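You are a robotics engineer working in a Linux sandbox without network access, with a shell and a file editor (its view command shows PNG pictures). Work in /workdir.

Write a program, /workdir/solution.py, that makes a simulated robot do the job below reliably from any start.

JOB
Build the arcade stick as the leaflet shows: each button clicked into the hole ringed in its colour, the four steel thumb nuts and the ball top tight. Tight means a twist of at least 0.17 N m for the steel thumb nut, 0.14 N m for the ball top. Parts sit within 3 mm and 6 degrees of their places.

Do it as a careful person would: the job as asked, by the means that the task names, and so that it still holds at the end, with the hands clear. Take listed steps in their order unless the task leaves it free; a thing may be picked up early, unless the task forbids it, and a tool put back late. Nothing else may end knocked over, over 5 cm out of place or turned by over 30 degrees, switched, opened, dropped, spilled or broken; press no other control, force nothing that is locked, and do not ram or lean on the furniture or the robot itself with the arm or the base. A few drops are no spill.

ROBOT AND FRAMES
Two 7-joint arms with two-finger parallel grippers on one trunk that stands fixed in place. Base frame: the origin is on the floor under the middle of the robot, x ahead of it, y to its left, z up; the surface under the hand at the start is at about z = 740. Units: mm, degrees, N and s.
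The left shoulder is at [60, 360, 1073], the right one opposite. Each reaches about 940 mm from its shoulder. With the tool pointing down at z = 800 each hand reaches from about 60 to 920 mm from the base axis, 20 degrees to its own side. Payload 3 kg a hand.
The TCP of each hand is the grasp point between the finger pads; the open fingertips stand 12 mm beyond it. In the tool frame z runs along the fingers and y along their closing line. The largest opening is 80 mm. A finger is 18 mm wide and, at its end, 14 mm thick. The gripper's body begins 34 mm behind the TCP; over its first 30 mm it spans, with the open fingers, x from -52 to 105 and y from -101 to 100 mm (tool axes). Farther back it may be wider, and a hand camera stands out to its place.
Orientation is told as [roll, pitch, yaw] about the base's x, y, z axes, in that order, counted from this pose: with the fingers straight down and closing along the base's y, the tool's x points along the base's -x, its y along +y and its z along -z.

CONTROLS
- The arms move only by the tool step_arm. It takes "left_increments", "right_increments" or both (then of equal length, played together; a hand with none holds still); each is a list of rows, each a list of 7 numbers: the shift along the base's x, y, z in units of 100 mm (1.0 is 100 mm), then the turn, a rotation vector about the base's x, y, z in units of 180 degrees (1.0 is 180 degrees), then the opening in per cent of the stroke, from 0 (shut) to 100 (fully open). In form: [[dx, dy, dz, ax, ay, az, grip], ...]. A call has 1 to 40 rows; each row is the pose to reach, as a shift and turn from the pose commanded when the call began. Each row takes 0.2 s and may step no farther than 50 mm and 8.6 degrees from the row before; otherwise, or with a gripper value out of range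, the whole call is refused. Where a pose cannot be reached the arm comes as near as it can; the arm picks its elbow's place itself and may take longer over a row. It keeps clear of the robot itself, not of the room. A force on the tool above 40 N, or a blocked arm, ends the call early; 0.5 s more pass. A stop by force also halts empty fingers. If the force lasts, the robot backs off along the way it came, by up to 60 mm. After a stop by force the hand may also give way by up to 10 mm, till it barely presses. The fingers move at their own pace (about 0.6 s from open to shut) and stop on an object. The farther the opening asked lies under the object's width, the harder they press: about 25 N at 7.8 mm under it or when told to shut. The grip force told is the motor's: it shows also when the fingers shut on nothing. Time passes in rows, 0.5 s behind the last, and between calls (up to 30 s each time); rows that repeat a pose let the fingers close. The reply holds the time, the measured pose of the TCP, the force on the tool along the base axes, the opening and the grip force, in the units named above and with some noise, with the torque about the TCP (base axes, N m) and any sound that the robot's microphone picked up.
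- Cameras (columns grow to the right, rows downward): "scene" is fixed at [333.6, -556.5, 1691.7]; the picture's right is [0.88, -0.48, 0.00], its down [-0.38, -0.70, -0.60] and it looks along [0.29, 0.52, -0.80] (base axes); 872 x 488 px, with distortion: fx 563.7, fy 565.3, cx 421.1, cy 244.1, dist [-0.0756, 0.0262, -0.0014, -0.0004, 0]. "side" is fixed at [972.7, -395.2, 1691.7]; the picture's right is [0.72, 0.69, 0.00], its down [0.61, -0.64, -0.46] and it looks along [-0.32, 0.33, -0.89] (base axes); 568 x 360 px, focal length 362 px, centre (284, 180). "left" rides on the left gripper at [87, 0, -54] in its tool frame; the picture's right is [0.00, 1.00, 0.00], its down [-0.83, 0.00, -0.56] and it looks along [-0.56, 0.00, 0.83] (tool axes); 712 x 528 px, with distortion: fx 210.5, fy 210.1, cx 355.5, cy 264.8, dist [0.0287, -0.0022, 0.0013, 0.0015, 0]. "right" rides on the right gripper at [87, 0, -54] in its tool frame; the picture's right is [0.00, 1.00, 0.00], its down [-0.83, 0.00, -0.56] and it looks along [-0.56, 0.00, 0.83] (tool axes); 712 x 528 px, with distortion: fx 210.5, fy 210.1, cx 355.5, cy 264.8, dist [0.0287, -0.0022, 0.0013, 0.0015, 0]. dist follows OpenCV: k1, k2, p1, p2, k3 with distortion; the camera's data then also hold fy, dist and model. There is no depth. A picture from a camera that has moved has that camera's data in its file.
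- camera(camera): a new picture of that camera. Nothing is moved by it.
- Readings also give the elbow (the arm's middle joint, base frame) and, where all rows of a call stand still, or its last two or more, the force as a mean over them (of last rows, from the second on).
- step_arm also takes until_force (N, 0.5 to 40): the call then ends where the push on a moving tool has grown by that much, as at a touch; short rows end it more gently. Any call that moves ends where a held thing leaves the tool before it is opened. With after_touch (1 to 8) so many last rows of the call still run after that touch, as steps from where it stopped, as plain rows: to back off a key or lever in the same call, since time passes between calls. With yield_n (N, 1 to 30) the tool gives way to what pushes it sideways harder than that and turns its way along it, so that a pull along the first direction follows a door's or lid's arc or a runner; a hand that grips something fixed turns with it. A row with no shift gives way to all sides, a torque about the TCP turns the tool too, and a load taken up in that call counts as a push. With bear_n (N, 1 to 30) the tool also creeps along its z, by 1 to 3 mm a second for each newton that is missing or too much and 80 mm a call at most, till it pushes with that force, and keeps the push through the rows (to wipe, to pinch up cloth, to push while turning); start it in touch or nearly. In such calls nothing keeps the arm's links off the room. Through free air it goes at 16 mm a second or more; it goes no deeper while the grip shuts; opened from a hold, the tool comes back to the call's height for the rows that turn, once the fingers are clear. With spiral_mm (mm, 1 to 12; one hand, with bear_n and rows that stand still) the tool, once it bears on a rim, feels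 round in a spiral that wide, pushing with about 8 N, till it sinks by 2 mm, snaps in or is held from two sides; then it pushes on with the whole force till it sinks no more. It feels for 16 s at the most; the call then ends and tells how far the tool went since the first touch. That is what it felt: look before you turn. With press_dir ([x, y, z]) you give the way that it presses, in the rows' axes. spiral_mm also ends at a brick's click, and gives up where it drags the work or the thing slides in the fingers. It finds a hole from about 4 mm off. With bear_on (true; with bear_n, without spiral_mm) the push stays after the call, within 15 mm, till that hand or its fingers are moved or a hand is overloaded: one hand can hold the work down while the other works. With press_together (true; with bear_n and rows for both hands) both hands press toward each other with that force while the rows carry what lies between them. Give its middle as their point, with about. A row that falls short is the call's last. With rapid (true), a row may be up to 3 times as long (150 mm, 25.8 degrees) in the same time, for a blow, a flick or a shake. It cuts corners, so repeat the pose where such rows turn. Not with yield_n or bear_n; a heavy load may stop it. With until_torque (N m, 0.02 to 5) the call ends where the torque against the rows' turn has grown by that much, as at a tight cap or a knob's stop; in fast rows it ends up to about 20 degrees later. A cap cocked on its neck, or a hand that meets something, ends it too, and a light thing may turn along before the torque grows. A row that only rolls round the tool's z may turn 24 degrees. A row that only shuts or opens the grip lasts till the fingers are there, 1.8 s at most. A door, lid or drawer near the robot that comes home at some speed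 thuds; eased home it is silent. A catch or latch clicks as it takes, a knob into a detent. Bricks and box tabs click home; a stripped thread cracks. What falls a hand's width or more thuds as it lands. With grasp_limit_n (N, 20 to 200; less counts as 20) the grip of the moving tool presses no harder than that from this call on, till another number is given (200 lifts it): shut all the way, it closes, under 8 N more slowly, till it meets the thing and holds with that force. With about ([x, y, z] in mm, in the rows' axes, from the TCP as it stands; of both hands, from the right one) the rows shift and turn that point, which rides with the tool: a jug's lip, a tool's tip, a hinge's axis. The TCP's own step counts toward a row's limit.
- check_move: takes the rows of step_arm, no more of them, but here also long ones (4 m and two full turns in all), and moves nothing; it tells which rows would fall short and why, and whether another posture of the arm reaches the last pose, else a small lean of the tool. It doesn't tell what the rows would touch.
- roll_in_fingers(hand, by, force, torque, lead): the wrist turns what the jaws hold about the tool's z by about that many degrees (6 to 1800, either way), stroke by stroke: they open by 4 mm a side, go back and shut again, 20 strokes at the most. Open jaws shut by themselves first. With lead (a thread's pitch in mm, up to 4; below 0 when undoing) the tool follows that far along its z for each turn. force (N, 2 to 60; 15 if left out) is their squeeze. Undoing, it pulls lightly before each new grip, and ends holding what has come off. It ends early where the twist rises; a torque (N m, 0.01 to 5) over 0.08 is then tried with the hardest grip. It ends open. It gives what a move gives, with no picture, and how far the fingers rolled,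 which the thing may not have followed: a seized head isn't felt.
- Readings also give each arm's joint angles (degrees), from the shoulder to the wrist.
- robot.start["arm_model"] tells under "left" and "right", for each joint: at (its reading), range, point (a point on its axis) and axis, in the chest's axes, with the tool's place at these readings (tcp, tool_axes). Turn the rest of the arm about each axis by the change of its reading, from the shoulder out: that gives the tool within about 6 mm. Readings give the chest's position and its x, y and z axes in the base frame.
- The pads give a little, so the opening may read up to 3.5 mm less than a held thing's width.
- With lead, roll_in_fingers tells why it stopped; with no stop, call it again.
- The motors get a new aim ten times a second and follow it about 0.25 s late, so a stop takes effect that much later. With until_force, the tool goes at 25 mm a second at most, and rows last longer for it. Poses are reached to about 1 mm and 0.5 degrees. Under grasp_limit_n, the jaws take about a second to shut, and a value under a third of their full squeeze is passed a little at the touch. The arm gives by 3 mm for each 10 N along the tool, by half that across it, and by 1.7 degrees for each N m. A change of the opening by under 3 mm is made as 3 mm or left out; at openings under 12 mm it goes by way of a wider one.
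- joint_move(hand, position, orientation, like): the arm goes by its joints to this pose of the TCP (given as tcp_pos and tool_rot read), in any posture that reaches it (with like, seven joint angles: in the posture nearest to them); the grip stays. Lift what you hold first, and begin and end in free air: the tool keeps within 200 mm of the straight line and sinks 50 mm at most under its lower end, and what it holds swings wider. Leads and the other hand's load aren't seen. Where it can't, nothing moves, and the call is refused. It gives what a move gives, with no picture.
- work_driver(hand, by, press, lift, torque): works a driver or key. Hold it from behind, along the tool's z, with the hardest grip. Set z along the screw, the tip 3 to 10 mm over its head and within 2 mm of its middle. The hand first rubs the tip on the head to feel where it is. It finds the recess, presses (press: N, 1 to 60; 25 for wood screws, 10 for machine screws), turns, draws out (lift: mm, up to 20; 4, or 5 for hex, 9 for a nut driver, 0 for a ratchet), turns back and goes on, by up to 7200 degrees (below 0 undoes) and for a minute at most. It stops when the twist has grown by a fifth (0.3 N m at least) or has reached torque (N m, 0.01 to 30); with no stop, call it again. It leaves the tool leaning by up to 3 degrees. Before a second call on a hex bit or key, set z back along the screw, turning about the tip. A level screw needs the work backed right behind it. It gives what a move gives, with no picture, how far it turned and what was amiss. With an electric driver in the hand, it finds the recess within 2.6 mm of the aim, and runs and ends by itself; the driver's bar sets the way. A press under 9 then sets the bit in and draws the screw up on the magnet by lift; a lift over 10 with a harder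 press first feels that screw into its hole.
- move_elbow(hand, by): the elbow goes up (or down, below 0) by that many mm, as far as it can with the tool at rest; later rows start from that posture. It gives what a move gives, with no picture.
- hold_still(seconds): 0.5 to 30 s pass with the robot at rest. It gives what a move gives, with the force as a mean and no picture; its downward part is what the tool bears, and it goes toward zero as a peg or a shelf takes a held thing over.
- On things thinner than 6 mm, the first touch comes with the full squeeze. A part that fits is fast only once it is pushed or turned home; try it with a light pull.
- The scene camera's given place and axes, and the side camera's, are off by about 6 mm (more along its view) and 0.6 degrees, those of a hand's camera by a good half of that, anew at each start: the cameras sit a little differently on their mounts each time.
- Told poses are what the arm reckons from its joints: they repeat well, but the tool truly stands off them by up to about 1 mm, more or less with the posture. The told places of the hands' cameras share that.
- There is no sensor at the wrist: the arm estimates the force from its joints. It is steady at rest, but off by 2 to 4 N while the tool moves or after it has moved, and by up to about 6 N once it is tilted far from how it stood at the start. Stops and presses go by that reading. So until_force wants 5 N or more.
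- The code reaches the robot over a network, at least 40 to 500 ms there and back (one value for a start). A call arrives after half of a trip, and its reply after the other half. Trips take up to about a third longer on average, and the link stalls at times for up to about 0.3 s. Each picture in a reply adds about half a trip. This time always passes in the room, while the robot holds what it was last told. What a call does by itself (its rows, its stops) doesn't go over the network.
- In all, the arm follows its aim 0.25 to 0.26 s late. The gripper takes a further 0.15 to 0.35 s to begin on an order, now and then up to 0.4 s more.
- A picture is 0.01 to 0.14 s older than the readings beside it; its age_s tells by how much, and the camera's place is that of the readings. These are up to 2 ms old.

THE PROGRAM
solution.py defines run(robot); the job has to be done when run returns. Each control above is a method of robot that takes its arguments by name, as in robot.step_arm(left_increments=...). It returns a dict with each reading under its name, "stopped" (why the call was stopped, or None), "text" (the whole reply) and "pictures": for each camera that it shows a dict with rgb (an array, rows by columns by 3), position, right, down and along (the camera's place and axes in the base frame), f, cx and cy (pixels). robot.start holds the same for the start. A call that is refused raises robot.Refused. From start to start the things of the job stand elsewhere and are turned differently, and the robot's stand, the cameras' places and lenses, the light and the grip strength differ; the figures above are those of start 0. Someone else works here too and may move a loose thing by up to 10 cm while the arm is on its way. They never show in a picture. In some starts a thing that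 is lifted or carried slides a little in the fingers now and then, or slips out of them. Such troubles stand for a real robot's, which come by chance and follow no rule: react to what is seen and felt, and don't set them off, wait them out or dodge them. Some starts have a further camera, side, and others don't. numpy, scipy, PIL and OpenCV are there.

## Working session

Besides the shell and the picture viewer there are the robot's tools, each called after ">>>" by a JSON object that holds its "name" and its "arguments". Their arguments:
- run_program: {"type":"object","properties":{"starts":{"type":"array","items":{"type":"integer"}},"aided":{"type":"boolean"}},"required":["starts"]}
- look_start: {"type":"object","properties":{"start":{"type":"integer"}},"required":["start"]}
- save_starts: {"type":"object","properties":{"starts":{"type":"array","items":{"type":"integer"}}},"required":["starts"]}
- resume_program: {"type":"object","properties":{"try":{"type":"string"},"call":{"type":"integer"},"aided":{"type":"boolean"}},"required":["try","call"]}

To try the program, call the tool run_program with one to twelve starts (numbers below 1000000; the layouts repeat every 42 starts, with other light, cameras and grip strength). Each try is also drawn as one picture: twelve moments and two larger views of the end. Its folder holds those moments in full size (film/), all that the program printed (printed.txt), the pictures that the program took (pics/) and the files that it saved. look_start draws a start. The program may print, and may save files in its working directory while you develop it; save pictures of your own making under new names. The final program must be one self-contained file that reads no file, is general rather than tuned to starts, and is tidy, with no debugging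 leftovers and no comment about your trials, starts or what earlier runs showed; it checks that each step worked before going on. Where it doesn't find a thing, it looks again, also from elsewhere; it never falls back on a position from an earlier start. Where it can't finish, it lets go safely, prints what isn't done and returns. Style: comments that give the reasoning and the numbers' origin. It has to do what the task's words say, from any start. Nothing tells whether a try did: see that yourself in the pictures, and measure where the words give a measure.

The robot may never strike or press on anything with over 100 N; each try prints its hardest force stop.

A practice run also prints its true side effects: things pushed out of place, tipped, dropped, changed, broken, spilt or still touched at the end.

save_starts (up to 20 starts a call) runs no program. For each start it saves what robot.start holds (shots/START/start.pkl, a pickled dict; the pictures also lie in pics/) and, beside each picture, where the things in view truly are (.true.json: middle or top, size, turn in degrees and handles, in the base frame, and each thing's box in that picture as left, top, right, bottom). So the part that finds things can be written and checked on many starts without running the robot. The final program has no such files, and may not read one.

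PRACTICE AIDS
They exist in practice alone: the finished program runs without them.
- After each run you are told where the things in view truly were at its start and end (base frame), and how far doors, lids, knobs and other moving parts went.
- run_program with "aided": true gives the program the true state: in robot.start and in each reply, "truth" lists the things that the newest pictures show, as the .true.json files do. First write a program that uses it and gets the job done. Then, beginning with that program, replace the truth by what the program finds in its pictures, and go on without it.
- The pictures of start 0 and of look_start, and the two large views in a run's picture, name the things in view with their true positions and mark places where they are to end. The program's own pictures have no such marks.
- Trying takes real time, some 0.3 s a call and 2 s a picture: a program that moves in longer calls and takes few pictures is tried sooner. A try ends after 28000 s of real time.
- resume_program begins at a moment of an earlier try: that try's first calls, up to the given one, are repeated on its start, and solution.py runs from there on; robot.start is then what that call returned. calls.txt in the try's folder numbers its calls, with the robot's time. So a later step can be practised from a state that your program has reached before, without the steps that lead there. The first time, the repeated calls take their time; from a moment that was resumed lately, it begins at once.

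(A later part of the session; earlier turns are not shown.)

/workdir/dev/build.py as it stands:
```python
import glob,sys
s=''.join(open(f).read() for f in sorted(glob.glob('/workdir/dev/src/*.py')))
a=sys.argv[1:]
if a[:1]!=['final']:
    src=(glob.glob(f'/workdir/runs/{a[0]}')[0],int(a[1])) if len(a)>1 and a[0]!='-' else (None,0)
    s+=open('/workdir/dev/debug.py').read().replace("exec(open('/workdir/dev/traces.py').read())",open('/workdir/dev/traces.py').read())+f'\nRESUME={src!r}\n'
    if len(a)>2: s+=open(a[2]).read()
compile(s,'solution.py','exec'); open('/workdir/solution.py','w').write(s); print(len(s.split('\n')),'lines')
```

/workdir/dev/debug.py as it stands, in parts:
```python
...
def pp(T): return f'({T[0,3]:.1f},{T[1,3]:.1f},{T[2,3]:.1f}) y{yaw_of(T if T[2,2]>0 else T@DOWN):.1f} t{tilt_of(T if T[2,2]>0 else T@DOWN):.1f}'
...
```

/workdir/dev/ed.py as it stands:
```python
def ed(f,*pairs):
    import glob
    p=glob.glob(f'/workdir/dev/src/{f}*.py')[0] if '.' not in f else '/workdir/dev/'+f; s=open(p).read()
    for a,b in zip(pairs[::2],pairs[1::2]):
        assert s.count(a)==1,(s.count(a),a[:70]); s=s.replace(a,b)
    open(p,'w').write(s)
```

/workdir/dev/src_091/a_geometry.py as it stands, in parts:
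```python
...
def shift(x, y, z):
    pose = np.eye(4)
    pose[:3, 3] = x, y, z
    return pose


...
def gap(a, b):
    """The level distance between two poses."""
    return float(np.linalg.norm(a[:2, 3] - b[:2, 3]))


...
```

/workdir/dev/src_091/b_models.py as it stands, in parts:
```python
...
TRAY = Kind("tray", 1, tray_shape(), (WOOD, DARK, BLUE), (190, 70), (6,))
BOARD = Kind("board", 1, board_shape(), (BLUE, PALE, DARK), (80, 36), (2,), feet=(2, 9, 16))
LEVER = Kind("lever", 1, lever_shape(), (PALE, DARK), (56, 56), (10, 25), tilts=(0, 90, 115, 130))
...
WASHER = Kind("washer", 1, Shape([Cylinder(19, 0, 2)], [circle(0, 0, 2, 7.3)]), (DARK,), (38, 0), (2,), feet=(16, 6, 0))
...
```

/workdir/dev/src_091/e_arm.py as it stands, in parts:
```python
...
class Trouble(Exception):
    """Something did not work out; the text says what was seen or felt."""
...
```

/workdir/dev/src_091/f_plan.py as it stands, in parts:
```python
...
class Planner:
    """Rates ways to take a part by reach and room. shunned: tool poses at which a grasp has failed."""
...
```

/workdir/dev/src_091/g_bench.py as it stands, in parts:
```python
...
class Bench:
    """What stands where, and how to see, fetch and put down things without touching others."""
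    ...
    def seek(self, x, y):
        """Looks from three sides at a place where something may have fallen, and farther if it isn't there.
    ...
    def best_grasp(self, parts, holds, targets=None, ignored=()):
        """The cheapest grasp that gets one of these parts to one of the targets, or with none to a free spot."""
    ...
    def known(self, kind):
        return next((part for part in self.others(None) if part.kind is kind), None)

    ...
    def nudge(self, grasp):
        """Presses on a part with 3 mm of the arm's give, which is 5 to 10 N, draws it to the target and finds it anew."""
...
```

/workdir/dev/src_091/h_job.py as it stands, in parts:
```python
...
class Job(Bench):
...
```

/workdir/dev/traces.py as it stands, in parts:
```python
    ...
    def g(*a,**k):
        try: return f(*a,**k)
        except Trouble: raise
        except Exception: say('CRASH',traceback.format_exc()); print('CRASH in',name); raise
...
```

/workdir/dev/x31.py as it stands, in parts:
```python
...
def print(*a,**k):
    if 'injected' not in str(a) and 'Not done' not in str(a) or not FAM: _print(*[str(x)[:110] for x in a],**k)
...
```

View /workdir/pics/m.png

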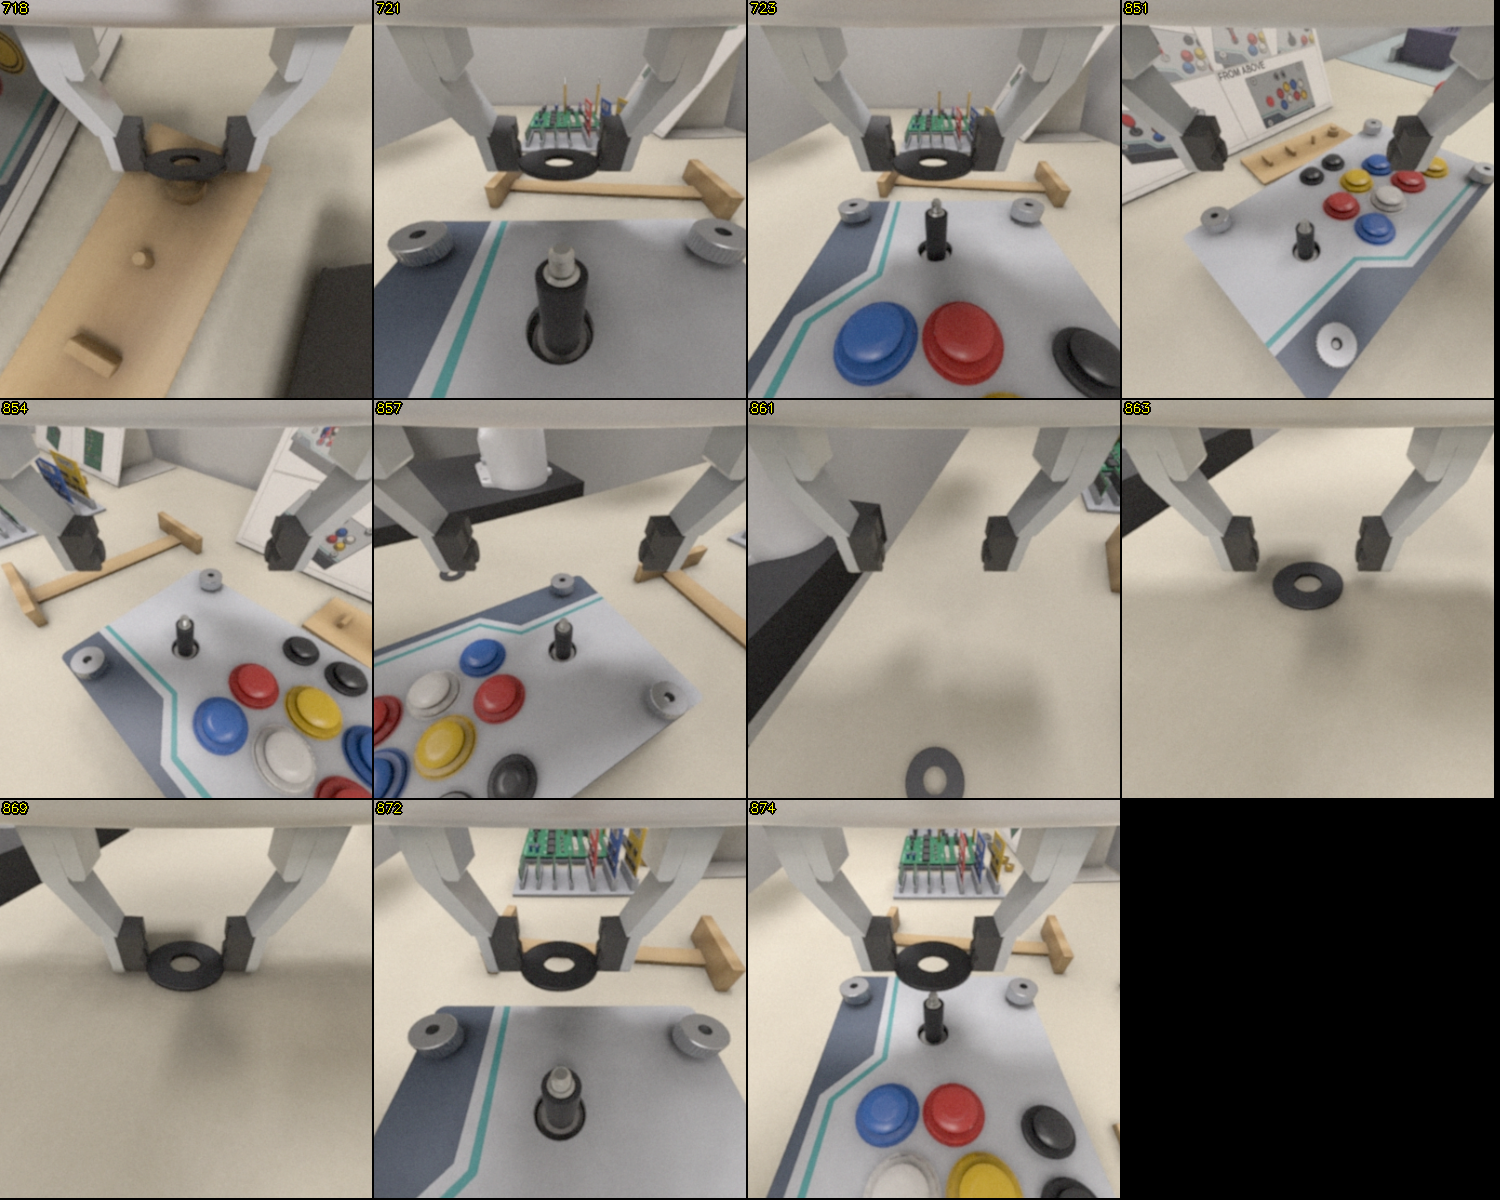

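```bash
cd /workdir/dev; cat src/d_find.py
```

```text
# ---------------------------------------------------------------- finding things

CELL = 2.0
MAP_X, MAP_Y = np.arange(200, 1080, CELL), np.arange(-660, 660, CELL)
SLACK = (0.7, 0.7, 0.7, 0.3, 0.3, 0.3)      # the arm's own errors, which keep the views from agreeing to a pixel


class Plan:
    """What the views show of level slices over the table, cell by cell."""

    def __init__(self, views):
        self.views, self.slices = views, {}

    def slice(self, height):
        """The colour that each view sees at each cell; beyond 62 degrees from plumb it sees too poorly."""
        if height not in self.slices:
            layers = np.full((len(self.views), len(MAP_X), len(MAP_Y)), UNSEEN, np.uint8)
            cells = grid(MAP_X, MAP_Y, [TABLE_Z + height])
            for layer, view in zip(layers, self.views):
                near = np.linalg.norm(cells[:, :2] - view.eye[:2], axis=1) < 1.9 * (view.eye[2] - TABLE_Z - height)
                layer.ravel()[near] = view.colours_at(cells[near])
            self.slices[height] = layers
        return self.slices[height]

    def share(self, colours, heights):
        """Per cell, the share of sightings with one of these colours; a body fills all its heights."""
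        shares = []
        for height in heights:
            layers = self.slice(height)
            shares.append(np.isin(layers, colours).sum(0) / np.maximum((layers != UNSEEN).sum(0), 1))
        return np.min(shares, axis=0).astype(np.float32)


def spots(share, ground, length, width, count, last_y):
    """The places and yaws at which a rectangle (with no width: a disc) is filled in the map
    share, and has the map ground around it."""
    rim = float(np.clip(0.25 * length, 6, 14))
    half = int((math.hypot(length, width or 0) / 2 + 1.5 * rim) / CELL)
    x, y = np.meshgrid(*[np.arange(-half, half + 1) * CELL] * 2, indexing="ij")
    best, best_yaw = np.full(share.shape, -1, np.float32), np.zeros(share.shape, np.float32)
    for yaw in np.arange(0, 180, min(15.0, 900 / length)) if width else [0.0]:
        cos, sin = math.cos(math.radians(yaw)), math.sin(math.radians(yaw))
        beyond = (np.maximum(np.abs(x * cos + y * sin) - length / 2, np.abs(y * cos - x * sin) - width / 2)
                  if width else np.hypot(x, y) - length / 2)
        inner, outer = beyond < 0, (beyond > CELL) & (beyond < rim)
        match = cv2.filter2D(share, -1, inner / inner.sum()) * (0.1 + cv2.filter2D(ground, -1, outer / outer.sum()))
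        best_yaw[match > best] = yaw
        best = np.maximum(best, match)
    found, best[:, MAP_Y > last_y] = [], -1
    while len(found) < count and best.max() > 0.15:
        i, j = np.unravel_index(best.argmax(), best.shape)
        found.append((MAP_X[i], MAP_Y[j], float(best_yaw[i, j])))
        cv2.circle(best, (int(j), int(i)), int(0.6 * max(width or length, 22) / CELL), -1.0, -1)
    return found


def body_points(part):
    """Points whose hull is the part's coloured body."""
    length, width = part.kind.size
    if width:
        return carry(part.pose, grid([-length / 2, 0, length / 2], [-width / 2, 0, width / 2], part.kind.levels))
    return carry(part.pose, part.shape.cloud)


def best_views(views, part, others=()):
    """Up to three views that see the most of a part from nearest by."""
    points = body_points(part)
    points, ranked = points[::1 + len(points) // 40], []
    for view in views:
        seen = view.sees(points, others).mean()
        if seen > 0.4:
            ranked.append(((np.linalg.norm(view.eye - part.pose[:3, 3]) + gap(view.camera, part.pose)) / seen, view))
    ranked.sort(key=lambda pair: pair[0])
    return [view for cost, view in ranked[:3] if cost < 2 * ranked[0][0]]


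def filling(any_colour, main_colour, part=None):
    """How well a part's colours fill a patch, from their shares of it; the main one has to make up 40 %.
    Of a pale part that lies on its side on the table, about half mirrors the table."""
    mirrors = part and part.kind.colours[0] == PALE and 45 < tilt_of(part.pose) < 135 and part.middle[2] < TABLE_Z + 35
    return np.minimum((1.8 if mirrors else 1) * np.minimum(any_colour, 2.5 * main_colour), 1)


def colour_match(part, view, others):
    """How well the part's colour fills its outline in a view and ends there, from 0 to 1."""
    pixels = np.clip(view.project(body_points(part)), -2000, 2000)
    outside = np.ones(view.colours.shape, np.uint8)
    cv2.fillConvexPoly(outside, cv2.convexHull(np.round(16 * pixels).astype(np.int32)), 0, shift=4)
    away, depth = cv2.distanceTransform(outside, cv2.DIST_L2, 3), np.linalg.norm(part.pose[:3, 3] - view.eye)

    def colours_in(mask):
        rows, columns = (indices[::1 + mask.sum() // 1000] for indices in np.nonzero(mask))
        if others and len(rows):
            seen = view.sees(view.eye + depth * view.rays(np.stack([columns, rows], 1)), others)
            rows, columns = rows[seen], columns[seen]
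        return view.colours[rows, columns]

    body = colours_in((cv2.dilate(outside, np.ones((3, 3))) == 0) & (view.colours != UNSEEN))
    around = colours_in((away > 2) & (away < 5) & (view.colours != UNSEEN))
    if len(body) < 12 or len(around) < 12:
        return 0.0
    main = part.kind.colours[0]
    shaded = main == PALE and depth < 160       # in the hand's shadow bare metal may be dark all over
    filled = filling(np.isin(body, part.kind.colours).mean(), 1 if shaded else np.mean(body == main), part)
    blends_in = any(other.kind in FLOORS and other.kind.colours[0] == main and other.covers(part.middle) for other in others)
    return float(filled * (0.75 if blends_in else 1 - 0.6 * np.mean(around == main)))


def board_merit(views):
    """A function that rates poses of the board by the blue on it and beside it. Seen from the
    front its two sockets are not blue; its back is blue all over."""
    face, rim = grid(span(-37, 37, 7), span(-15, 15, 7), [1.7]), rectangle(-42, 42, -20, 20, 1.7)[0]
    sockets = np.concatenate([grid(span(-18, 18, 6), [-12.5], [10]), grid([13, 19], [5, 13], [12])])
    bare = np.min([solid.distance(face) for solid in BOARD.shape.solids[1:]], axis=0) > 2
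    points, beside = np.concatenate([face, rim, sockets]), np.full(len(rim), -1 / len(rim))
    front = np.concatenate([bare / bare.sum(), beside, np.full(len(sockets), -0.4 / len(sockets))])
    back = np.concatenate([np.full(len(face), 1 / len(face)), beside, np.zeros(len(sockets))])
    maps = [cv2.GaussianBlur((view.colours == BLUE).astype(np.float32), (0, 0), 1.0) for view in views]

    def merit(turns, places):
        moved, total = points @ turns.transpose(0, 2, 1) + places[:, None], 0
        for view, blue in zip(views, maps):
            facing = np.sum((view.eye - places) * turns[:, :, 2], axis=1, keepdims=True) > 0
            total += np.sum(view.sample(view.project(moved), blue) * np.where(facing, front, back), axis=1)
        return total
    return merit


def board_pose(place, views, fallen):
    """On the tray's rails the board lies any way round and askew by up to 35 degrees; after a fall
    it may lie anyhow. From each first guess, a cloud of random poses is drawn in on its best."""
    merit, chance, found = board_merit(views), np.random.default_rng(0), []
    rolls, askew, loose = (range(0, 360, 60), 180, 2) if fallen else ([0], 35, 1)
    for yaw, roll in itertools.product(range(0, 360, 45), rolls):
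        middle, spread = np.array([*place, yaw, 0, roll]), np.diag([12.0, 12, 5 * loose, 15, 13 * loose, 13 * loose]) ** 2
        for _ in range(12):
            tries = chance.multivariate_normal(middle, spread, 400)
            tries[:, 4:] = np.clip(tries[:, 4:], [-askew, roll - askew], [askew, roll + askew])
            merits = merit(Rotation.from_euler("ZYX", tries[:, 3:], degrees=True).as_matrix(), tries[:, :3])
            best = tries[np.argsort(-merits)[:50]]
            middle, spread = best.mean(0), 1.3 * np.cov(best.T)
        found.append((merits.max(), *middle))
    _, x, y, z, yaw, pitch, roll = max(found)
    return upright(x, y, z, yaw) @ turn(0, pitch, 0) @ turn(roll, 0, 0)


def in_holes(kind, known):
    """The poses of a button that has dropped into a hole of the panel, down to its catches."""
    holes = SMALL_HOLES if kind is SMALL_BUTTON else BIG_HOLES if kind in BUTTONS.values() else []
    return [part.pose @ shift(*hole, PANEL_TOP - CATCHES) for part in known if part.kind is PANEL for hole in holes]


def examine_hole(kind, pose, views, others):
    """An empty hole is dark, so a black button in it is told by its edges. In its ring a coloured
    one has hardly any, and is told by its colour. White takes on the table's tint."""
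    mouth, colours = pose @ shift(0, 0, CATCHES), kind.colours + (TABLE,) * (PALE in kind.colours)
    signs = [fit(kind.shape, pose, [view], SLACK, 2, others)[1] if kind is SMALL_BUTTON
             else np.isin(view.colours_at(carry(mouth, circle(0, 0, 0, 8)[0])), colours).mean() ** 2
             for view in best_views(views, Part(kind, mouth))]
    return Part(kind, pose, np.mean(signs or [0]) ** 2)


def examine(kind, pose, views, reach=6.0, others=()):
    """Fits a kind of part near a pose, and scores how much it looks like one."""
    if any(np.linalg.norm(pose - hole) < 0.5 for hole in in_holes(kind, others)):
        return examine_hole(kind, pose, views, others)
    views = best_views(views, Part(kind, pose), others)
    if not views:
        return Part(kind, pose, 0.0, 0.0)
    toppled = tilt_of(pose) > 10 and kind is not BALL
    tilts = (toppled or kind in (BOARD, WASHER)) and len(views) > 1     # these two may lie askew on the tray
    spread = (reach, reach, 8, 15, 15) if tilts else (reach, reach, 0.5, 0.1, 0.1)
    spread += (8 if kind.size[1] or toppled else 0,)
    pose = slide(kind.shape, pose, views, reach, others)
    if kind.size[1] or tilts:
        pose, _ = fit(kind.shape, pose, views, spread, 14 if toppled and kind is LEVER else 8, others)
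    if kind is BOARD:       # its outline is the same after a half turn, its sockets are not
        both = np.array([pose, pose @ turn(0, 0, 180)])
        pose = both[board_merit(views)(both[:, :3, :3], both[:, :3, 3]).argmax()]
    part = Part(kind, fit(kind.shape, pose, views, spread, 3, others)[0])
    part.edges = np.median([fit(kind.shape, part.pose, [view], SLACK, 2, others)[1] for view in views])
    part.score = part.edges * np.median([colour_match(part, view, others) for view in views])
    return part


def last_y(known):
    """Beyond the panel's place, to the case's left, stands other people's work with boards of its own."""
    return next((part.pose[1, 3] + 430 for part in known if part.kind is CASE), math.inf)


def board_guesses(plan, known, fallen):
    heights = (*BOARD.feet, 25, 35, 45) if fallen else BOARD.feet
    blue = np.max([plan.share((BLUE,), [height]) for height in heights], axis=0)
    for x, y, _ in spots(blue, np.ones_like(blue), 70, 0, 3 + fallen, last_y(known)):   # two may be the blue buttons
        place = x, y, TABLE_Z + (22 if fallen else 12)
        views = best_views(plan.views, Part(BOARD, upright(*place)), [] if fallen else known)
        if views:
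            yield board_pose(place, views, fallen)


def guesses(kind, plan, known):
    """Poses at which the plan has the colours and size of this kind of part, standing as it was laid out."""
    if kind is BOARD:
        yield from board_guesses(plan, known, False)
        return
    if kind is WASHER:      # on its peg it may hang at a slant, and half under the board
        for tray, yaw in itertools.product([part for part in known if part.kind is TRAY], range(0, 360, 90)):
            yield tray.pose @ upright(*WASHER_PEG, yaw) @ shift(0, 0, -4) @ turn(15, 0, 0)
    for foot in kind.feet:
        levels = [foot + level for level in kind.levels]
        nearby = cv2.blur(plan.share(kind.colours[:1], levels[-1:]), (int(kind.size[0] / 8),) * 2)
        share = np.minimum(plan.share(kind.colours, levels), 3 * nearby)
        ground = np.max([plan.share((TABLE, WOOD)[:1 if kind is TRAY else 2], [level]) for level in levels], axis=0)
        for x, y, yaw in spots(share, ground, *kind.size, kind.count + (2 if kind.size[1] else 8), last_y(known)):
            pose = upright(x, y, TABLE_Z + foot, yaw)
            yield pose
            if kind in (CASE, PANEL, TRAY):
                yield pose @ turn(0, 0, 180)


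def likely_tiles(kind, plan, known):
    """The tiles of 20 mm that show a kind's colour over their floor, with that floor's height."""
    @functools.cache
    def shows(height):
        shares = (cv2.blur(plan.share(colours, [height]), (4, 4)) for colours in (kind.colours, kind.colours[:1]))
        return cv2.dilate(filling(*shares), np.ones((10, 10)))

    near_table = cv2.blur(plan.share((TABLE, WOOD), [0]), (40, 40)) > 0.3
    levels = kind.levels + (0.8 * kind.size[0],) * (len(kind.tilts) > 1)    # the last is for when it lies on its side
    for i, j in grid(np.arange(0, len(MAP_X), 10), np.arange(0, len(MAP_Y), 10)):
        x, y, floor = MAP_X[i], MAP_Y[j], floor_under(known, MAP_X[i], MAP_Y[j])
        heights = [2 * round((floor - TABLE_Z + level) / 2) for level in levels]
        if (near_table[i, j] or floor > TABLE_Z) and y < last_y(known) and max(shows(z)[i, j] for z in heights) > 0.7:
            yield x, y, floor


def fallen_guesses(kind, plan, known):
    """Poses of a part that has fallen. On the panel a pale one hardly stands out by its colour, so
    each way that it can lie is slid over all likely tiles, and rated by its edges and its colour.
    The best are kept for each way and each floor."""
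    if kind is BOARD:
        return list(board_guesses(plan, known, True))
    lies = [kind.shape.laid(turn(0, 0, yaw) @ turn(tilt, 0, 0)) for tilt in kind.tilts
            for yaw in (range(0, 360, 24) if tilt % 180 else range(0, 90, 15) if kind.size[1] else [0])]
    shifts, tries = grid(span(-10, 10, 1.7), span(-10, 10, 1.7), [0.0]), collections.defaultdict(list)
    body = kind.shape.cloud[::1 + len(kind.shape.cloud) // 30]
    for place in likely_tiles(kind, plan, known):
        screens = [part for part in known if part.kind in (CASE, PANEL)]
        views = best_views(plan.views, Part(kind, shift(*place)), screens)
        for way, lie in enumerate(lies) if len(views) > 1 else []:      # one view alone is easily fooled
            pose = shift(*place) @ lie
            strengths = np.hstack([edge_strengths(kind.shape, pose, view, shifts, across=1.0) for view in views])
            seen = np.array([view.colours_at(carry(pose, body) + shifts[:, None]) for view in views])
            filled = filling(np.isin(seen, kind.colours).mean((0, 2)), (seen == kind.colours[0]).mean((0, 2)), Part(kind, pose))
            merit = strengths.sum(1) / (strengths.shape[1] + 30) * filled ** 2
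            part = Part(kind, shift(*shifts[merit.argmax()]) @ pose, merit.max())
            if not any(coincide(part, other) for other in known):
                tries[way, place[2]].append(part)
    return [part.pose for found in tries.values() for part in sorted(found, key=lambda part: -part.score)[:1 + 20 // len(lies)]]


def is_sunk(part, known):
    """Whether it would reach into the table or the case's floor: the lever's box looks the same upside down."""
    floor = floor_under([other for other in known if other.kind is CASE], *part.middle[:2])
    return carry(part.pose, part.shape.cloud)[:, 2].min() < floor - 5


def turned_about(part, views, known, screens):
    """A part that has come to rest against something may lie at any slant and height. So from where
    its middle was found it is fitted in turns 22.5 degrees apart; gives the ones that fit best."""
    kind, views, fits = part.kind, best_views(views, part, screens), []
    if len(views) < 2:
        return []
    for tilt, roll in itertools.product(span(0, 180, 22.5), span(0, 67.5, 22.5) if kind.size[1] else [0]):
        for yaw in np.linspace(0, 360, max(1, round(16 * math.sin(math.radians(tilt)))), endpoint=False):
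            pose = upright(*part.middle, yaw) @ turn(tilt, 0, 0) @ turn(0, 0, roll) @ shift(*-kind.shape.cloud.mean(0))
            if not is_sunk(Part(kind, shift(0, 0, 10) @ pose), known):
                pose = slide(kind.shape, pose, views, kind.size[0] / 8, screens)
                fits.append(fit(kind.shape, pose, views, (6, 6, 6, 15, 15, 15), kind.size[0] / 4, screens))
    return [pose for pose, _ in sorted(fits, key=lambda pair: -pair[1])[:10]]


def overlaps(part, other):
    """Whether two findings claim the same place. As laid out only the tray and the panel's rest carry
    things, and the board may cover the washer."""
    if {TRAY, PANEL_REST} & {part.kind, other.kind} or {part.kind, other.kind} == {BOARD, WASHER}:
        return False
    return part.covers(other.pose[:3, 3]) or other.covers(part.pose[:3, 3])


def coincide(part, other):
    """Fallen parts may lie on any others but not in them, and what is seen on the leaflet is only a picture."""
    if other.kind is LEAFLET:
        return other.covers(part.middle)
    if other.kind is PANEL and part.kind is WASHER:     # a dark hole in its ring looks much like it
        return np.linalg.norm(carry(inverse(other.pose), part.middle)[:2] - BIG_HOLES, axis=1).min() < 6
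    if other.kind in (*FLOORS, PANEL_REST):
        return False
    nearest = np.linalg.norm(carry(other.pose, other.shape.cloud) - part.middle, axis=1).min()
    apart = (part.middle - other.middle)[:2 if part.kind.colours[0] == other.kind.colours[0] else 3]
    return nearest < 4 or np.linalg.norm(apart) < 15


GOOD_SCORE, POOR_SCORE = 0.4, 0.2


def resembles(part, other):
    return part.kind is other.kind and np.linalg.norm(part.middle - other.middle) < 10 and tilt_of(inverse(other.pose) @ part.pose) < 40


def find_fallen(kind, plan, known, ghosts):
    """All findings of a part that may lie anyhow, the likeliest first. ghosts: earlier ones that have proved false."""
    screens = [part for part in known if part.kind in (CASE, PANEL, BOARD)]

    def belied(part):
        return sum(resembles(part, ghost) for ghost in ghosts)

    def ranked(parts):
        return sorted((part for part in parts if part.score > POOR_SCORE and belied(part) < 3 and not is_sunk(part, known)
                       and not any(coincide(part, other) for other in known)), key=lambda part: -part.score / 2 ** belied(part))

    poses = [*guesses(kind, plan, known), *fallen_guesses(kind, plan, known), *in_holes(kind, known)]
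    found = left = ranked(examine(kind, pose, plan.views, 4 + kind.size[0] / 25, screens) for pose in poses)
    for _ in range(2 if len(kind.tilts) > 1 else 0):    # where the likeliest spots fit poorly, all slants are tried there
        if left and found[0].score < 0.65:
            slanted = [examine(kind, pose, plan.views, 1.2, screens) for pose in turned_about(left[0], plan.views, known, screens)]
            found = ranked(found + [part for part in slanted if part.score > left[0].score + 0.04])     # more freedom fits better anyway
            left = [part for part in left if np.linalg.norm(part.middle - left[0].middle) > kind.size[0]]
    return found


def distinctness(part, findings):
    """A finding counts for less where another kind fits too: from straight above, a button has the ball's outline."""
    return part.score - 0.5 * max((other.score for other in findings if other.kind is not part.kind and overlaps(part, other)), default=0)


def find_parts(views, kinds, known=()):
    """The best findings of these kinds as they were laid out, no more than the kit has, clear of the known parts."""
    plan, parts = Plan(views), list(known)

    def is_clear(part):
        return not any(overlaps(part, other) for other in parts)

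    for group in ([CASE], [PANEL], [TRAY, BOARD], KINDS[4:]):       # first those that hide others
        screens = [part for part in parts if part.kind in (CASE, PANEL, BOARD)]
        findings = [examine(kind, pose, views, 4 + kind.size[0] / 25, screens) for kind in group if kind in kinds
                    for pose in guesses(kind, plan, parts) if is_clear(Part(kind, pose))]
        findings = [part for part in findings if part.score > GOOD_SCORE]
        for part in sorted(findings, key=lambda part: -distinctness(part, findings)):
            if sum(other.kind is part.kind for other in parts) < part.kind.count and is_clear(part):
                parts.append(part)
    return parts[len(known):]


def rolled(ball, yaw, tilt):
    """The pose of the ball with its middle where it is, and its flat turned this far from straight down."""
    return upright(*carry(ball.pose, BALL_MIDDLE * UP), yaw) @ turn(tilt, 0, 0) @ shift(0, 0, -BALL_MIDDLE)


def find_hole(ball, views):
    """The ball's pose with its hole, 6 mm wide, where the views show a spot darker than all round it; or None."""
    poses = np.array([rolled(ball, yaw, tilt) for tilt in span(48, 180, 4)
                      for yaw in np.linspace(0, 360, 1 + int(90 * math.sin(math.radians(tilt))), endpoint=False)])
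    rings = np.array([[carry(pose, circle(0, 0, 0, radius)[0]) for radius in (1.4, 4.6)] for pose in poses])
    merits, weights = [], []
    for view in views:
        inner, outer = view.sample(view.project(rings))[..., 0].transpose(1, 0, 2)
        facing = np.sum(unit(poses[:, :3, 3] - view.eye) * poses[:, :3, 2], axis=1)
        merits.append(1 - inner.mean(1) / (np.percentile(outer, 20, axis=1) + 1))
        weights.append(np.maximum(facing - 0.3, 0) * view.sees(poses[:, :3, 3]))
    merit = np.sum(np.multiply(merits, weights), axis=0) / (np.sum(weights, axis=0) + 0.1)
    return poses[merit.argmax()] if merit.max() > 0.15 else None


def find_leaflet(plan, case):
    """The leaflet faces the robot behind the case and leans back by 25 degrees. Its foot is the
    line with table before it and paper behind it."""
    foot = np.roll(plan.share((TABLE,), [0]), 2, axis=0) * np.roll(plan.share((PALE,), [0]), -2, axis=0)
    foot = cv2.blur(foot, (int(LEAFLET.size[1] / CELL), 3))
    foot[:, np.abs(MAP_Y - case.pose[1, 3]) > 150] = foot[MAP_X < case.pose[0, 3] + 100] = 0
    i, j = np.unravel_index(foot.argmax(), foot.shape)
    if foot[i, j] < 0.25:
        return None
    pose = shift(MAP_X[i], MAP_Y[j], TABLE_Z) @ turn(0, -65, 0) @ shift(150, 0, 0)
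    views = [view for view in plan.views if view.eye[0] > MAP_X[i] - 350]
    return Part(LEAFLET, fit(LEAFLET.shape, slide(LEAFLET.shape, pose, views, 15), views, (3, 3, 0, 0, 0, 0.1))[0])


def calibrate(views, case):
    """The true place of a hand's camera in the tool's frame; its told place is several mm off.

    It is fitted to the finger pads and to the case, which lies level and at one spot in all the
    views. The unknowns: the scene's shift and turn in the tool's frame, the case's shift and
    yaw, and for each view the arm's own error.
    """
    def pads(view):
        bare = view.from_tool()
        bare.fingers = Shape([])
        return pad_shape(view.opening), np.eye(4), bare

    # The fingers have several edges side by side, so all shifts are tried before any is refined.
    shifts = grid(*[span(-12, 12, 1)] * 3)
    best = sum(edge_strengths(*pads(view), shifts, across=1.2).sum(1) for view in views).argmax()
    mount = shift(*-shifts[best]) @ inverse(views[0].tool) @ views[0].camera
    for view in views:
        view.mount_at(mount)
    near = [view for view in views if gap(view.camera, case) < 260]
    case = slide(CASE.shape, case, near, 16)
    spread = np.array([3, 3, 3, 0.4, 0.4, 0.4, 8, 8, 1, 2] + [0.3, 0.3, 0.3, 0.1, 0.1, 0.1] * len(near))
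    moved = 0 * spread
    for reach in (6, 5, 4, 3, 2, 2, 1.5, 1.5):
        blocks = [np.insert(edge_rows(*pads(view), reach, 0), [6] * (len(spread) - 6), 0, axis=1) for view in views]
        for k, view in enumerate(near):
            rows = edge_rows(CASE.shape, inverse(view.tool) @ case, view.from_tool(), reach, 0)
            shifts, turns = rows[:, :3] @ view.tool[:3, :3].T, rows[:, 3:6] @ view.tool[:3, :3].T
            yaws = turns[:, 2] + shifts @ np.cross(UP, (view.tool - case)[:3, 3]) * math.pi / 180
            blocks.append(np.column_stack([rows[:, :6], shifts, yaws, np.kron(np.eye(len(near))[k], rows[:, :6]), rows[:, 6:]]))
        moved[10:] = 0
        step, _ = solve(np.vstack(blocks), spread, moved, reach)
        mount, moved = inverse(nudged(np.eye(4), step[:6])) @ mount, moved + step
        case = nudged(case, np.insert(step[6:10], 3, [0, 0]))
        for view in views:
            view.mount_at(mount)
    return mount
```

```bash
cd /workdir/dev; cat src/b_models.py; cat debug.py traces.py; cat x61.py
```

```text
# ---------------------------------------------------------------- the parts
# Sizes measured on the kit. Each frame has its origin under the part's middle, z up.

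STUDS = [(x, y) for x in (-112, 112) for y in (-67, 67)]
LEVER_HOLE = (-76, -4)
BIG_HOLES = [(-18, 8), (-18, -30), (20, 20), (20, -18), (58, 20), (58, -18), (96, 14), (96, -24)]
SMALL_HOLES = [(-8, 58), (26, 58)]
RIM_Z = 46.0          # top of the case's walls, on which the panel lies
PANEL_TOP = 4.0
STUD_TOP = 58.5
PITCH = 1.0           # of the studs' threads and the lever's
SHAFT_TOP = 81.0      # tip of the lever's thread over its own foot
NUT_TOP = 12.8
CATCHES = 21.0        # a button sinks this far into its hole before they hold it up
BALL_MIDDLE = 16.0
WASHER_PEG = (-66, 0, 22)       # its top, on the tray


def case_shape():
    walls = [Box(-125, 125, side * 77, side * 80, 0, RIM_Z) for side in (-1, 1)]
    walls += [Box(side * 122, side * 125, -80, 80, 0, RIM_Z) for side in (-1, 1)]
    posts = [Box(x / 112 * 102, x / 112 * 122, y / 67 * 57, y / 67 * 77, 0, RIM_Z) for x, y in STUDS]
    studs = [Cylinder(3, RIM_Z, STUD_TOP, x, y) for x, y in STUDS]
    marks = [rectangle(-125, 125, -80, 80, RIM_Z), rectangle(4, 86, -24, 14, 6.4)]     # rim, grey plate
    marks += [circle(x, -5, 14.3, 5) for x in (12, 78)]           # the board's standoffs
    return Shape(walls + posts + studs + [Box(-122, 122, -77, 77, 0, 6)], marks, drawn=studs)


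def panel_shape():
    marks = [circle(x, y, PANEL_TOP, 18) for x, y in BIG_HOLES]     # the coloured rings
    marks += [circle(x, y, PANEL_TOP, 11.8) for x, y in SMALL_HOLES + [LEVER_HOLE]]
    marks += [circle(x, y, PANEL_TOP, 3.5) for x, y in STUDS]
    marks.append(rectangle(-142, 142, -80, 80, PANEL_TOP))
    return Shape([Box(-142, 142, -80, 80, 0, PANEL_TOP)], marks, drawn=[])


def button_shape(body, flange, plunger):
    """Body, flange and plunger, with their rounded rims where pictures show them; the top is at 30."""
    return Shape([Cylinder(body, 0.9, 22.6, taper=1.5), Cylinder(flange, 22.6, 24), Cylinder(plunger, 24, 29)])


def tray_shape():
    """The wooden tray, with pegs for the washer and the sleeve and two rails for the board."""
    props = [Cylinder(5, 6, 22, -66), Cylinder(3.3, 6, 21, -22), Box(22, 27, -12, 12, 6, 15), Box(64, 69, -12, 12, 6, 15)]
    return Shape([Box(-95, 95, -35, 35, 0, 6)] + props, [rectangle(-95, 95, -35, 35, 6)], drawn=props)


def rest_shape():
    """Two blocks and a flat bar between them, in the frame of the panel that lies on them."""
    return Shape([Box(side * 115, side * 129, -56, 56, -26, 0) for side in (-1, 1)] + [Box(-116, 116, -17, 17, -26, -20)])


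def board_shape():
    """The circuit board with its USB socket and its long connector."""
    sockets = [(10, 21.8, 1.7, 17.2, 12), (-22, 22, -15.8, -9, 10)]
    solids = [Box(-40, 40, -18, 18, 0, 1.7)] + [Box(*plan, 1.7, top) for *plan, top in sockets]
    marks = [circle(-33, 0, 1.7, 1.9), circle(33, 0, 1.7, 2.9)] + [rectangle(*socket) for socket in sockets]
    return Shape(solids, marks, drawn=solids[:1])


def lever_shape():
    """A box of switches between two plates, the collar, the shaft and its thread."""
    solids = [Box(-28, 28, -28, 28, 0, 25.5), Cylinder(10.5, 25.5, 33), Cylinder(4.5, 33, 73), Cylinder(3, 73, SHAFT_TOP)]
    return Shape(solids, [rectangle(-28, 28, -28, 28, z) for z in (0, 3, 25.5)], drawn=solids[2:])


TABLE, RED, YELLOW, BLUE, DARK, PALE, WOOD, UNSEEN = range(8)       # kinds of colour in a picture


@dataclasses.dataclass(eq=False)
class Kind:
    name: str
    count: int
    shape: Shape
    colours: tuple      # what its pixels look like; the first is the commonest
    size: tuple         # length and width seen from above; no width for a round thing
    levels: tuple       # heights over its foot that its body fills
    feet: tuple = (0,)  # heights over the table at which it may be found
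    tilts: tuple = (0,)     # in which it may come to rest after a fall


def button_kind(name, colour):
    levels = (25,) if colour == PALE else (10, 23)      # a white one's sides take on the table's tint
    return Kind(name + " button", 2, button_shape(14.6, 16.5, 12.2), (colour,), (31, 0), levels, tilts=(0, 81, 180))


CASE = Kind("case", 1, case_shape(), (DARK, PALE), (250, 160), (4, 44))
PANEL = Kind("panel", 1, panel_shape(), (PALE, DARK), (284, 160), (4,), feet=(26, 0))
TRAY = Kind("tray", 1, tray_shape(), (WOOD, DARK, BLUE), (190, 70), (6,))
BOARD = Kind("board", 1, board_shape(), (BLUE, PALE, DARK), (80, 36), (2,), feet=(2, 9, 16))
LEVER = Kind("lever", 1, lever_shape(), (PALE, DARK), (56, 56), (10, 25), tilts=(0, 90, 115, 130))
NUT = Kind("thumb nut", 4, Shape([Cylinder(6.8, 0, 3.8), Cylinder(11, 3.8, NUT_TOP)], [circle(0, 0, z, 3) for z in (0, NUT_TOP)]),
           (PALE, DARK), (22, 0), (7, 12), tilts=(0, 90, 180))
SLEEVE = Kind("sleeve", 1, Shape([Cylinder(6.6, 0, 34.8)], [circle(0, 0, 34.8, 4.7)]), (DARK,), (13.5, 0), (10, 30),
              feet=(0, 6), tilts=(0, 90))
WASHER = Kind("washer", 1, Shape([Cylinder(19, 0, 2)], [circle(0, 0, 2, 7.3)]), (DARK,), (38, 0), (2,), feet=(16, 6, 0))
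BALL = Kind("ball top", 1, Shape([Sphere(16.85, BALL_MIDDLE)]), (RED,), (34, 0), (16,))
SMALL_BUTTON = Kind("black button", 2, button_shape(11.6, 13.5, 9.4), (DARK,), (25, 0), (10, 23), tilts=(0, 81, 180))
BUTTONS = {colour: button_kind(name, colour)
           for name, colour in (("red", RED), ("yellow", YELLOW), ("blue", BLUE), ("white", PALE))}
LEAFLET = Kind("leaflet", 1, Shape([Box(-150, 150, -210, 210, -2, 0)], [rectangle(-150, 150, -210, 210, 0)], drawn=[]),
               (PALE,), (310, 420), (0,))
PANEL_REST = Kind("panel's rest", 1, rest_shape(), (DARK,), (0, 0), (0,))
KINDS = [CASE, PANEL, TRAY, BOARD, LEVER, *BUTTONS.values(), SMALL_BUTTON, BALL, NUT, SLEEVE, WASHER]
FLOORS = {CASE: 6.0, PANEL: PANEL_TOP, TRAY: 6.0}       # level faces on which other things may lie


@dataclasses.dataclass(eq=False)
class Part:
    kind: Kind
    pose: np.ndarray
    score: float = 1.0      # how well its edges and its colour were seen
    edges: float = 1.0      # the edges alone

    @property
    def likeness(self):
        """The score for a second look. Colour counts for less in it, since shiny faces mirror what is round them."""
        return math.sqrt(self.score * self.edges)

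    @property
    def shape(self):
        return self.kind.shape

    @property
    def middle(self):
        return carry(self.pose, self.shape.cloud.mean(0))

    def covers(self, point):
        """Whether a point lies over or under it."""
        (x, y, _), (length, width) = np.abs(carry(inverse(self.pose), point)), self.kind.size
        return (x < length / 2 and y < width / 2) if width else math.hypot(x, y) < length / 2 + 3


def floor_under(parts, x, y):
    return max((part.pose[2, 3] + FLOORS[part.kind] for part in parts
                if part.kind in FLOORS and part.covers((x, y, TABLE_Z))), default=TABLE_Z)


# ---------------------------------------------------------------- the gripper, in the tool's frame

TIP = 12.0      # the fingertips stand this far beyond the TCP


@functools.lru_cache(maxsize=64)
def finger_boxes(opening):
    """Each finger is 14 thick at its pad and flares to 26 on its way up to the body."""
    half = opening / 2
    return [Box(-9, 9, side * (half + inner), side * (half + outer), z0, z1) for side in (-1, 1)
            for inner, outer, z0, z1 in ((0, 14.3, -5.2, TIP), (6, 19, -11, -5.2), (10, 23, -17, -11), (12, 26.3, -36, -17))]


def finger_shape(opening):
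    """What hides things from the hand's camera, which sees a pad end 9.6 beyond the TCP."""
    boxes = copy.deepcopy(finger_boxes(opening))
    for box in boxes:
        box.high[2] = min(box.high[2], 9.6)
    return Shape(boxes + [Box(-60, 33, -102, 102, -120, -37)])


def pad_shape(opening):
    """The dark pads' clearest edges: toward the finger, at the tip and at the far upper corner."""
    edges = [((8.4, 1.5, 9.6), (8.4, 8, 9.6)), ((8.4, 9.4, -4), (8.4, 9.4, 8.5)),
             ((-7.5, 8, -5.8), (7.5, 8, -5.8)), ((-8.4, 1.5, -5.8), (-8.4, 7.5, -5.8))]
    ends = np.array(edges) + [0, opening / 2, 0]
    return Shape([], [line(*pair * [1, side, 1]) for pair in ends for side in (-1, 1)])


# ================= DEBUG (dev only)
import pickle, sys, time, traceback, os
np.set_printoptions(precision=2,suppress=True,linewidth=220)
def pp(T): return f'({T[0,3]:.1f},{T[1,3]:.1f},{T[2,3]:.1f}) y{yaw_of(T if T[2,2]>0 else T@DOWN):.1f} t{tilt_of(T if T[2,2]>0 else T@DOWN):.1f}'
class Done(BaseException): pass
class Tape:
    """logs the calls; the first ones may be answered from an earlier run's log"""
    def __init__(s,robot,src=None,upto=0):
        s.r=robot; s.src=src; s.upto=upto; s.Refused=robot.Refused if robot else RuntimeError
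        s.old=pickle.load(open(src+'/log.pkl','rb')) if src else None
        s.start=s.fill(0) if src else robot.start
        s.log=[('start',{},s.old[0][2] if src else s.strip(s.start,0))]
    def strip(s,r,n):
        r=dict(r); r['pictures']={k:{**{a:b for a,b in p.items() if a!='rgb'},'file':f'{os.getcwd()}/pics/{n:03d}_{k}.png'} for k,p in r.get('pictures',{}).items()}; return r
    def fill(s,n):
        r=dict(s.old[n][2]); r['pictures']={k:{**p,'rgb':s.load(n,p) if n else None} for k,p in r['pictures'].items()}; return r
    def load(s,n,p):
        import glob
        d=os.path.dirname(p['file']); mine=[i for i,(a,_,r) in enumerate(s.old) if a=='camera' and os.path.dirname(next(iter(r['pictures'].values()))['file'])==d]
        fs=sorted(glob.glob(d+'/*.png'),key=lambda f:int(os.path.basename(f).split('_')[0]))
        return cv2.imread(fs[len(fs)-len(mine)+mine.index(n)])[...,::-1]
    def __getattr__(s,name):
        def g(**k):
            n=len(s.log)
            if s.src and n<=s.upto:
                if n>=len(s.old): raise Done('end of tape')
                if s.old[n][0]!=name: raise Done(f'tape differs at {n}: {s.old[n][0]} vs {name}')
                s.log.append(s.old[n]); return s.fill(n)
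            if s.r is None: raise Done('end')
            if time.process_time()>CAP: print('CPU CAP'); raise Done('cpu cap')
            r=getattr(s.r,name)(**k); s.log.append((name,k,s.strip(r,n)))
            if r.get('stopped') and 'until_force' not in k and 'until_torque' not in k: say('STOP',name,r['stopped'])
            return r
        return g
TAPE=None; TRACE=[]; CAP=800
def say(*a):
    if TAPE is None: return print(*a)
    t=next(r['time_s'] for _,_,r in TAPE.log[::-1] if 'time_s' in r)
    TRACE.append(f'{len(TAPE.log)-1} {t:.0f}s '+' '.join(str(x) for x in a))
    if ECHO: print(TRACE[-1])
ECHO=False
def trace(owner,name,show):
    if not hasattr(owner,name): return
    f=getattr(owner,name)
    def g(*a,**k):
        try: r=f(*a,**k)
        except Trouble as e: say(name,'TROUBLE',e); raise
        try:
            t=show(r,*a,**k)
            if t: say(name,t)
        except Exception as e: say(name,'trace error',repr(e))
        return r
    setattr(owner,name,g)
exec(open('/workdir/dev/traces.py').read())
_run=run
def run(robot,src=None,upto=0):
    global TAPE
    TAPE=Tape(robot,src or RESUME[0],upto or RESUME[1]); t0=time.time()
    try: _run(TAPE)
    except Done as e: say('DONE',e)
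    except Exception: print(traceback.format_exc()[-200:]); say(traceback.format_exc())
    finally:
        if robot:
            pickle.dump(TAPE.log,open('log.pkl','wb')); open('trace.txt','w').write('\n'.join(TRACE)+'\n')
            print('calls',len(TAPE.log),'real',round(time.time()-t0),'cpu',round(time.process_time()))
trace(Bench,'survey',lambda r,s:'case '+pp(s.built[0].pose)+' mounts '+' '.join(str(a.mount[:3,3])+str(rotvec_of(a.mount@inverse(a.told_mount))) for a in s.arms))
trace(Bench,'take_stock',lambda r,s,*a:'; '.join(f'{p.kind.name[:6]} {p.pose[0,3]:.0f},{p.pose[1,3]:.0f} {p.score:.2f}' for p in s.loose)+' MISSING '+str([k.name for k in KINDS if k.count>sum(p.kind is k for p in s.loose+s.built+s.fixtures)]))
trace(Bench,'best_grasp',lambda g,s,parts,holds,targets=None,ignored=():f'{parts[0].kind.name} {holds.__name__} '+(f'{g.arm.name} cost {g.cost:.1f} w{g.width:.1f} at {pp(g.part.pose@g.hold)} to {pp(g.target@g.hold)}' if g else 'none'))
trace(Bench,'follow',lambda r,s,p,v,reach:pp(p.pose)+f' {LAST[0].score:.2f} e{LAST[0].edges:.2f} {r}')
LAST=[None]
_ex=examine
def examine(*a,**k):
    LAST[0]=_ex(*a,**k); return LAST[0]
trace(Bench,'pick',lambda r,s,g:f'{g.arm.held.pose[:3,3]} {rotvec_of(g.arm.held.pose@DOWN)} w{g.arm.read("grip_width")} f{g.arm.read("finger_force")}' if r else 'False')
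trace(Job,'check_held',lambda r,s,a,*x,**k:f'{a.held.pose[:3,3]} {rotvec_of(a.held.pose@DOWN)} w{a.read("grip_width")}')
trace(Job,'locate',lambda r,s,*a,**k:pp(s.built[0].pose))
trace(Job,'locate_shaft',lambda r,s,*a,**k:str(carry(inverse(s.built[0].pose),s.known(LEVER).pose[:3,3])))
trace(Arm,'touch',lambda r,a,*x,**k:f'left {r:.1f} {pp(a.told())} F{a.read("contact_force")} {"stop" if a.reply["stopped"] else ""} '+' '.join(l for l in a.reply['text'].split('\n') if 'heard' in l))
for _n in ('mount','lower','click','screw','put_down','nudge','get_free'): trace(Job if hasattr(Job,_n) and _n in Job.__dict__ else Bench,_n,lambda r,*a,**k:'ok')
trace(Job,'recover',lambda r,s:'done')
trace(Job,'read_rings',lambda r,s:str([k.name[:3] for k in s.rings.values()]))
trace(Arm,'can_follow',lambda r,a,p:'' if r else 'NO '+TAPE.log[-1][2]['text'][:120])
trace(Arm,'lift_elbow',lambda r,a:str(a.read('joint angles').round()) if TAPE.log[-1][0]=='move_elbow' else '')

trace(Arm,'feels_twist',lambda r,a,*t:f'{r} '+str([x for x in a.reply['text'].split('\n') if x.startswith(('fingers r','strokes'))]))
trace(Job,'start_thread',lambda r,s,a,seat,home,*far:f'{far} {(a.told()-home)[:3,3]} F{a.read("contact_force")} '+str([x[-22:] for x in a.reply['text'].split('\n') if 'first touch' in x]))

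trace(Arm,'unwind',lambda r,a:str(a.read('joint angles').round()))
trace(Bench,'search',lambda r,a,*x:'done')
_fh=find_hole
def find_hole(b,v):
    r=_fh(b,v); say('hole',None if r is None else (round(tilt_of(r)),r[:3,2]),carry(b.pose,BALL_MIDDLE*UP)); return r
def _loud(name):
    f=getattr(Job,name)
    def g(*a,**k):
        try: return f(*a,**k)
        except Trouble: raise
        except Exception: say('CRASH',traceback.format_exc()); print('CRASH in',name); raise
    setattr(Job,name,g)
for _n in ('mount','recover','stand_ball','survey','read_rings'): _loud(_n)

_vf=Bench.verify
def verify(s,F):
    g,l=len(s.ghosts),len(s.loose); _vf(s,F); d=lambda p:f'{p.middle.round()}t{tilt_of(p.pose):.0f} s{p.score:.2f} L{p.likeness:.2f}'
    say('verify',F[0].kind.name+' first '+d(F[0]) if F else 'nothing','NO',*map(d,s.ghosts[g:]),'YES',*map(d,s.loose[l:]))
Bench.verify=verify

def TR(r):
    t=r.get('truth') or []; t=t['things'] if isinstance(t,dict) else t
    return ' '.join(f"{x['name'][:3]}{[round(c) for c in x['centre']]}t{x['tilt']}y{x['yaw']:.0f}" for x in t if 'centre' in x and any(w in x['name'] for w in ('board','washer')))
def rep(arm,tag):
    print(tag,round(arm.told()[2,3],1),arm.read('contact_force'),arm.read('grip_width'),TR(arm.reply))
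V=int(os.getcwd().split('start')[-1])//42
Bench.is_wedged=lambda s,p:False
def exp(s):
    s.survey()
    b=s.known(BOARD); arm=s.arms[0]; way=s.way_out(b); out=unit(way[:3,3])
    if V in (0,2):
        hold=GRIPS[BOARD][0].hold(90,5); g=Grasp(0,arm,b,hold,43.2,54,True,np.eye(4))
        if abs(arm.twist(g.tool))>140: g.hold=GRIPS[BOARD][0].hold(270,-5)
        Bench.way_out=lambda s,p:np.eye(4)
        print(V,s.pick(g),pp(g.tool)); arm.look(); rep(arm,'picked')
    else:
        c=carry(b.pose,[-5,-7,10]); tool=upright(c[0],c[1],carry(b.pose,[0,-15.8,10])[2]+TIP,yaw_of(b.pose)+90)@DOWN
        s.follow(b,[s.peer(arm,tool,PEER_Z,0)],8); c=carry(b.pose,[-5,-7,10]); tool[:2,3]=c[:2]
        s.travel(arm,raised(tool,12),0); arm.look(); arm.move(raised(tool,1),pace=2,rest=1); rep(arm,'over')
    first=arm.pose
    for d in (2,4,6,8,10):
        arm.move(raised(first,-d),pace=1,rest=2); rep(arm,f'down{d}')
        if arm.read('contact_force')[2]>12: break
    if V in (0,2):
        first=raised(arm.pose,2)
        arm.move(shift(*out*20)@first,pace=2.5,rest=2); rep(arm,'out')
    arm.move(raised(arm.pose,25),pace=6,rest=3); arm.look(); rep(arm,'up')
    raise Done('exp')
Job.build=exp
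```

```bash
cd /workdir/dev; cat > e8.py <<'E'
from ed import ed
ed('g', '''        """Presses on a part with 3 mm of the arm's give, which is 5 to 10 N, draws it to the target and finds it anew."""
        arm = grasp.arm
''', '''        """Presses on a part with 3 mm of the arm's give, which is 5 to 10 N, and draws it to the target.
        Then it is found anew, and so is the tray if that may have slid along."""
        arm, tray = grasp.arm, self.known(TRAY)
''', '''        self.loose.remove(grasp.part)
        self.seek(*grasp.target[:2, 3])
''', '''        self.loose = [part for part in self.loose if part is not grasp.part]
        if tray and gap(tray.pose, grasp.part.pose) < 150:
            self.fixtures.remove(tray)
        self.seek(*grasp.target[:2, 3])
        if tray and not self.known(TRAY):
            self.fixtures.append(tray)
''', '''        """A light press tips the board off a washer that has got under its connector. It is not to be forced."""
''', '''        """A light press tips the board off the peg or the washer that it is jammed on. It is not to be forced.
        As it gives, the tray may shoot away; that is drawn back, with the two parts on its end."""
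''', '''does not come loose without force")
        self.nudge(grasp)
''', '''does not come loose without force")
        before = self.known(TRAY)
        self.nudge(grasp)
        tray = self.known(TRAY)
        if before and gap(before.pose, tray.pose) > 15:
            back = shift(*(before.pose - tray.pose)[:2, 3], 0) @ tray.pose
            grasp = self.best_grasp([tray], Planner.presses, [back], [self.known(BOARD), self.known(WASHER)])
            if grasp:
                self.nudge(grasp)
''')
E
PYTHONPATH=. python3 e8.py; cat > x62.py <<'E'

_ins=Job.insist
def ins(s,seat):
    if seat.kind is LEVER: raise Trouble('end of test')
    _ins(s,seat)
Job.insist=ins
_nd=Bench.nudge
def nd(s,g):
    a=s.known(TRAY); _nd(s,g); b=s.known(TRAY); print('nudge',g.part.kind.name,'tray',pp(a.pose),'->',pp(b.pose),round(b.score,2),a is b, 'board', s.known(BOARD) and pp(s.known(BOARD).pose))
Bench.nudge=nd
E
python3 build.py - 0 x62.py
```

```text
2382 lines
```

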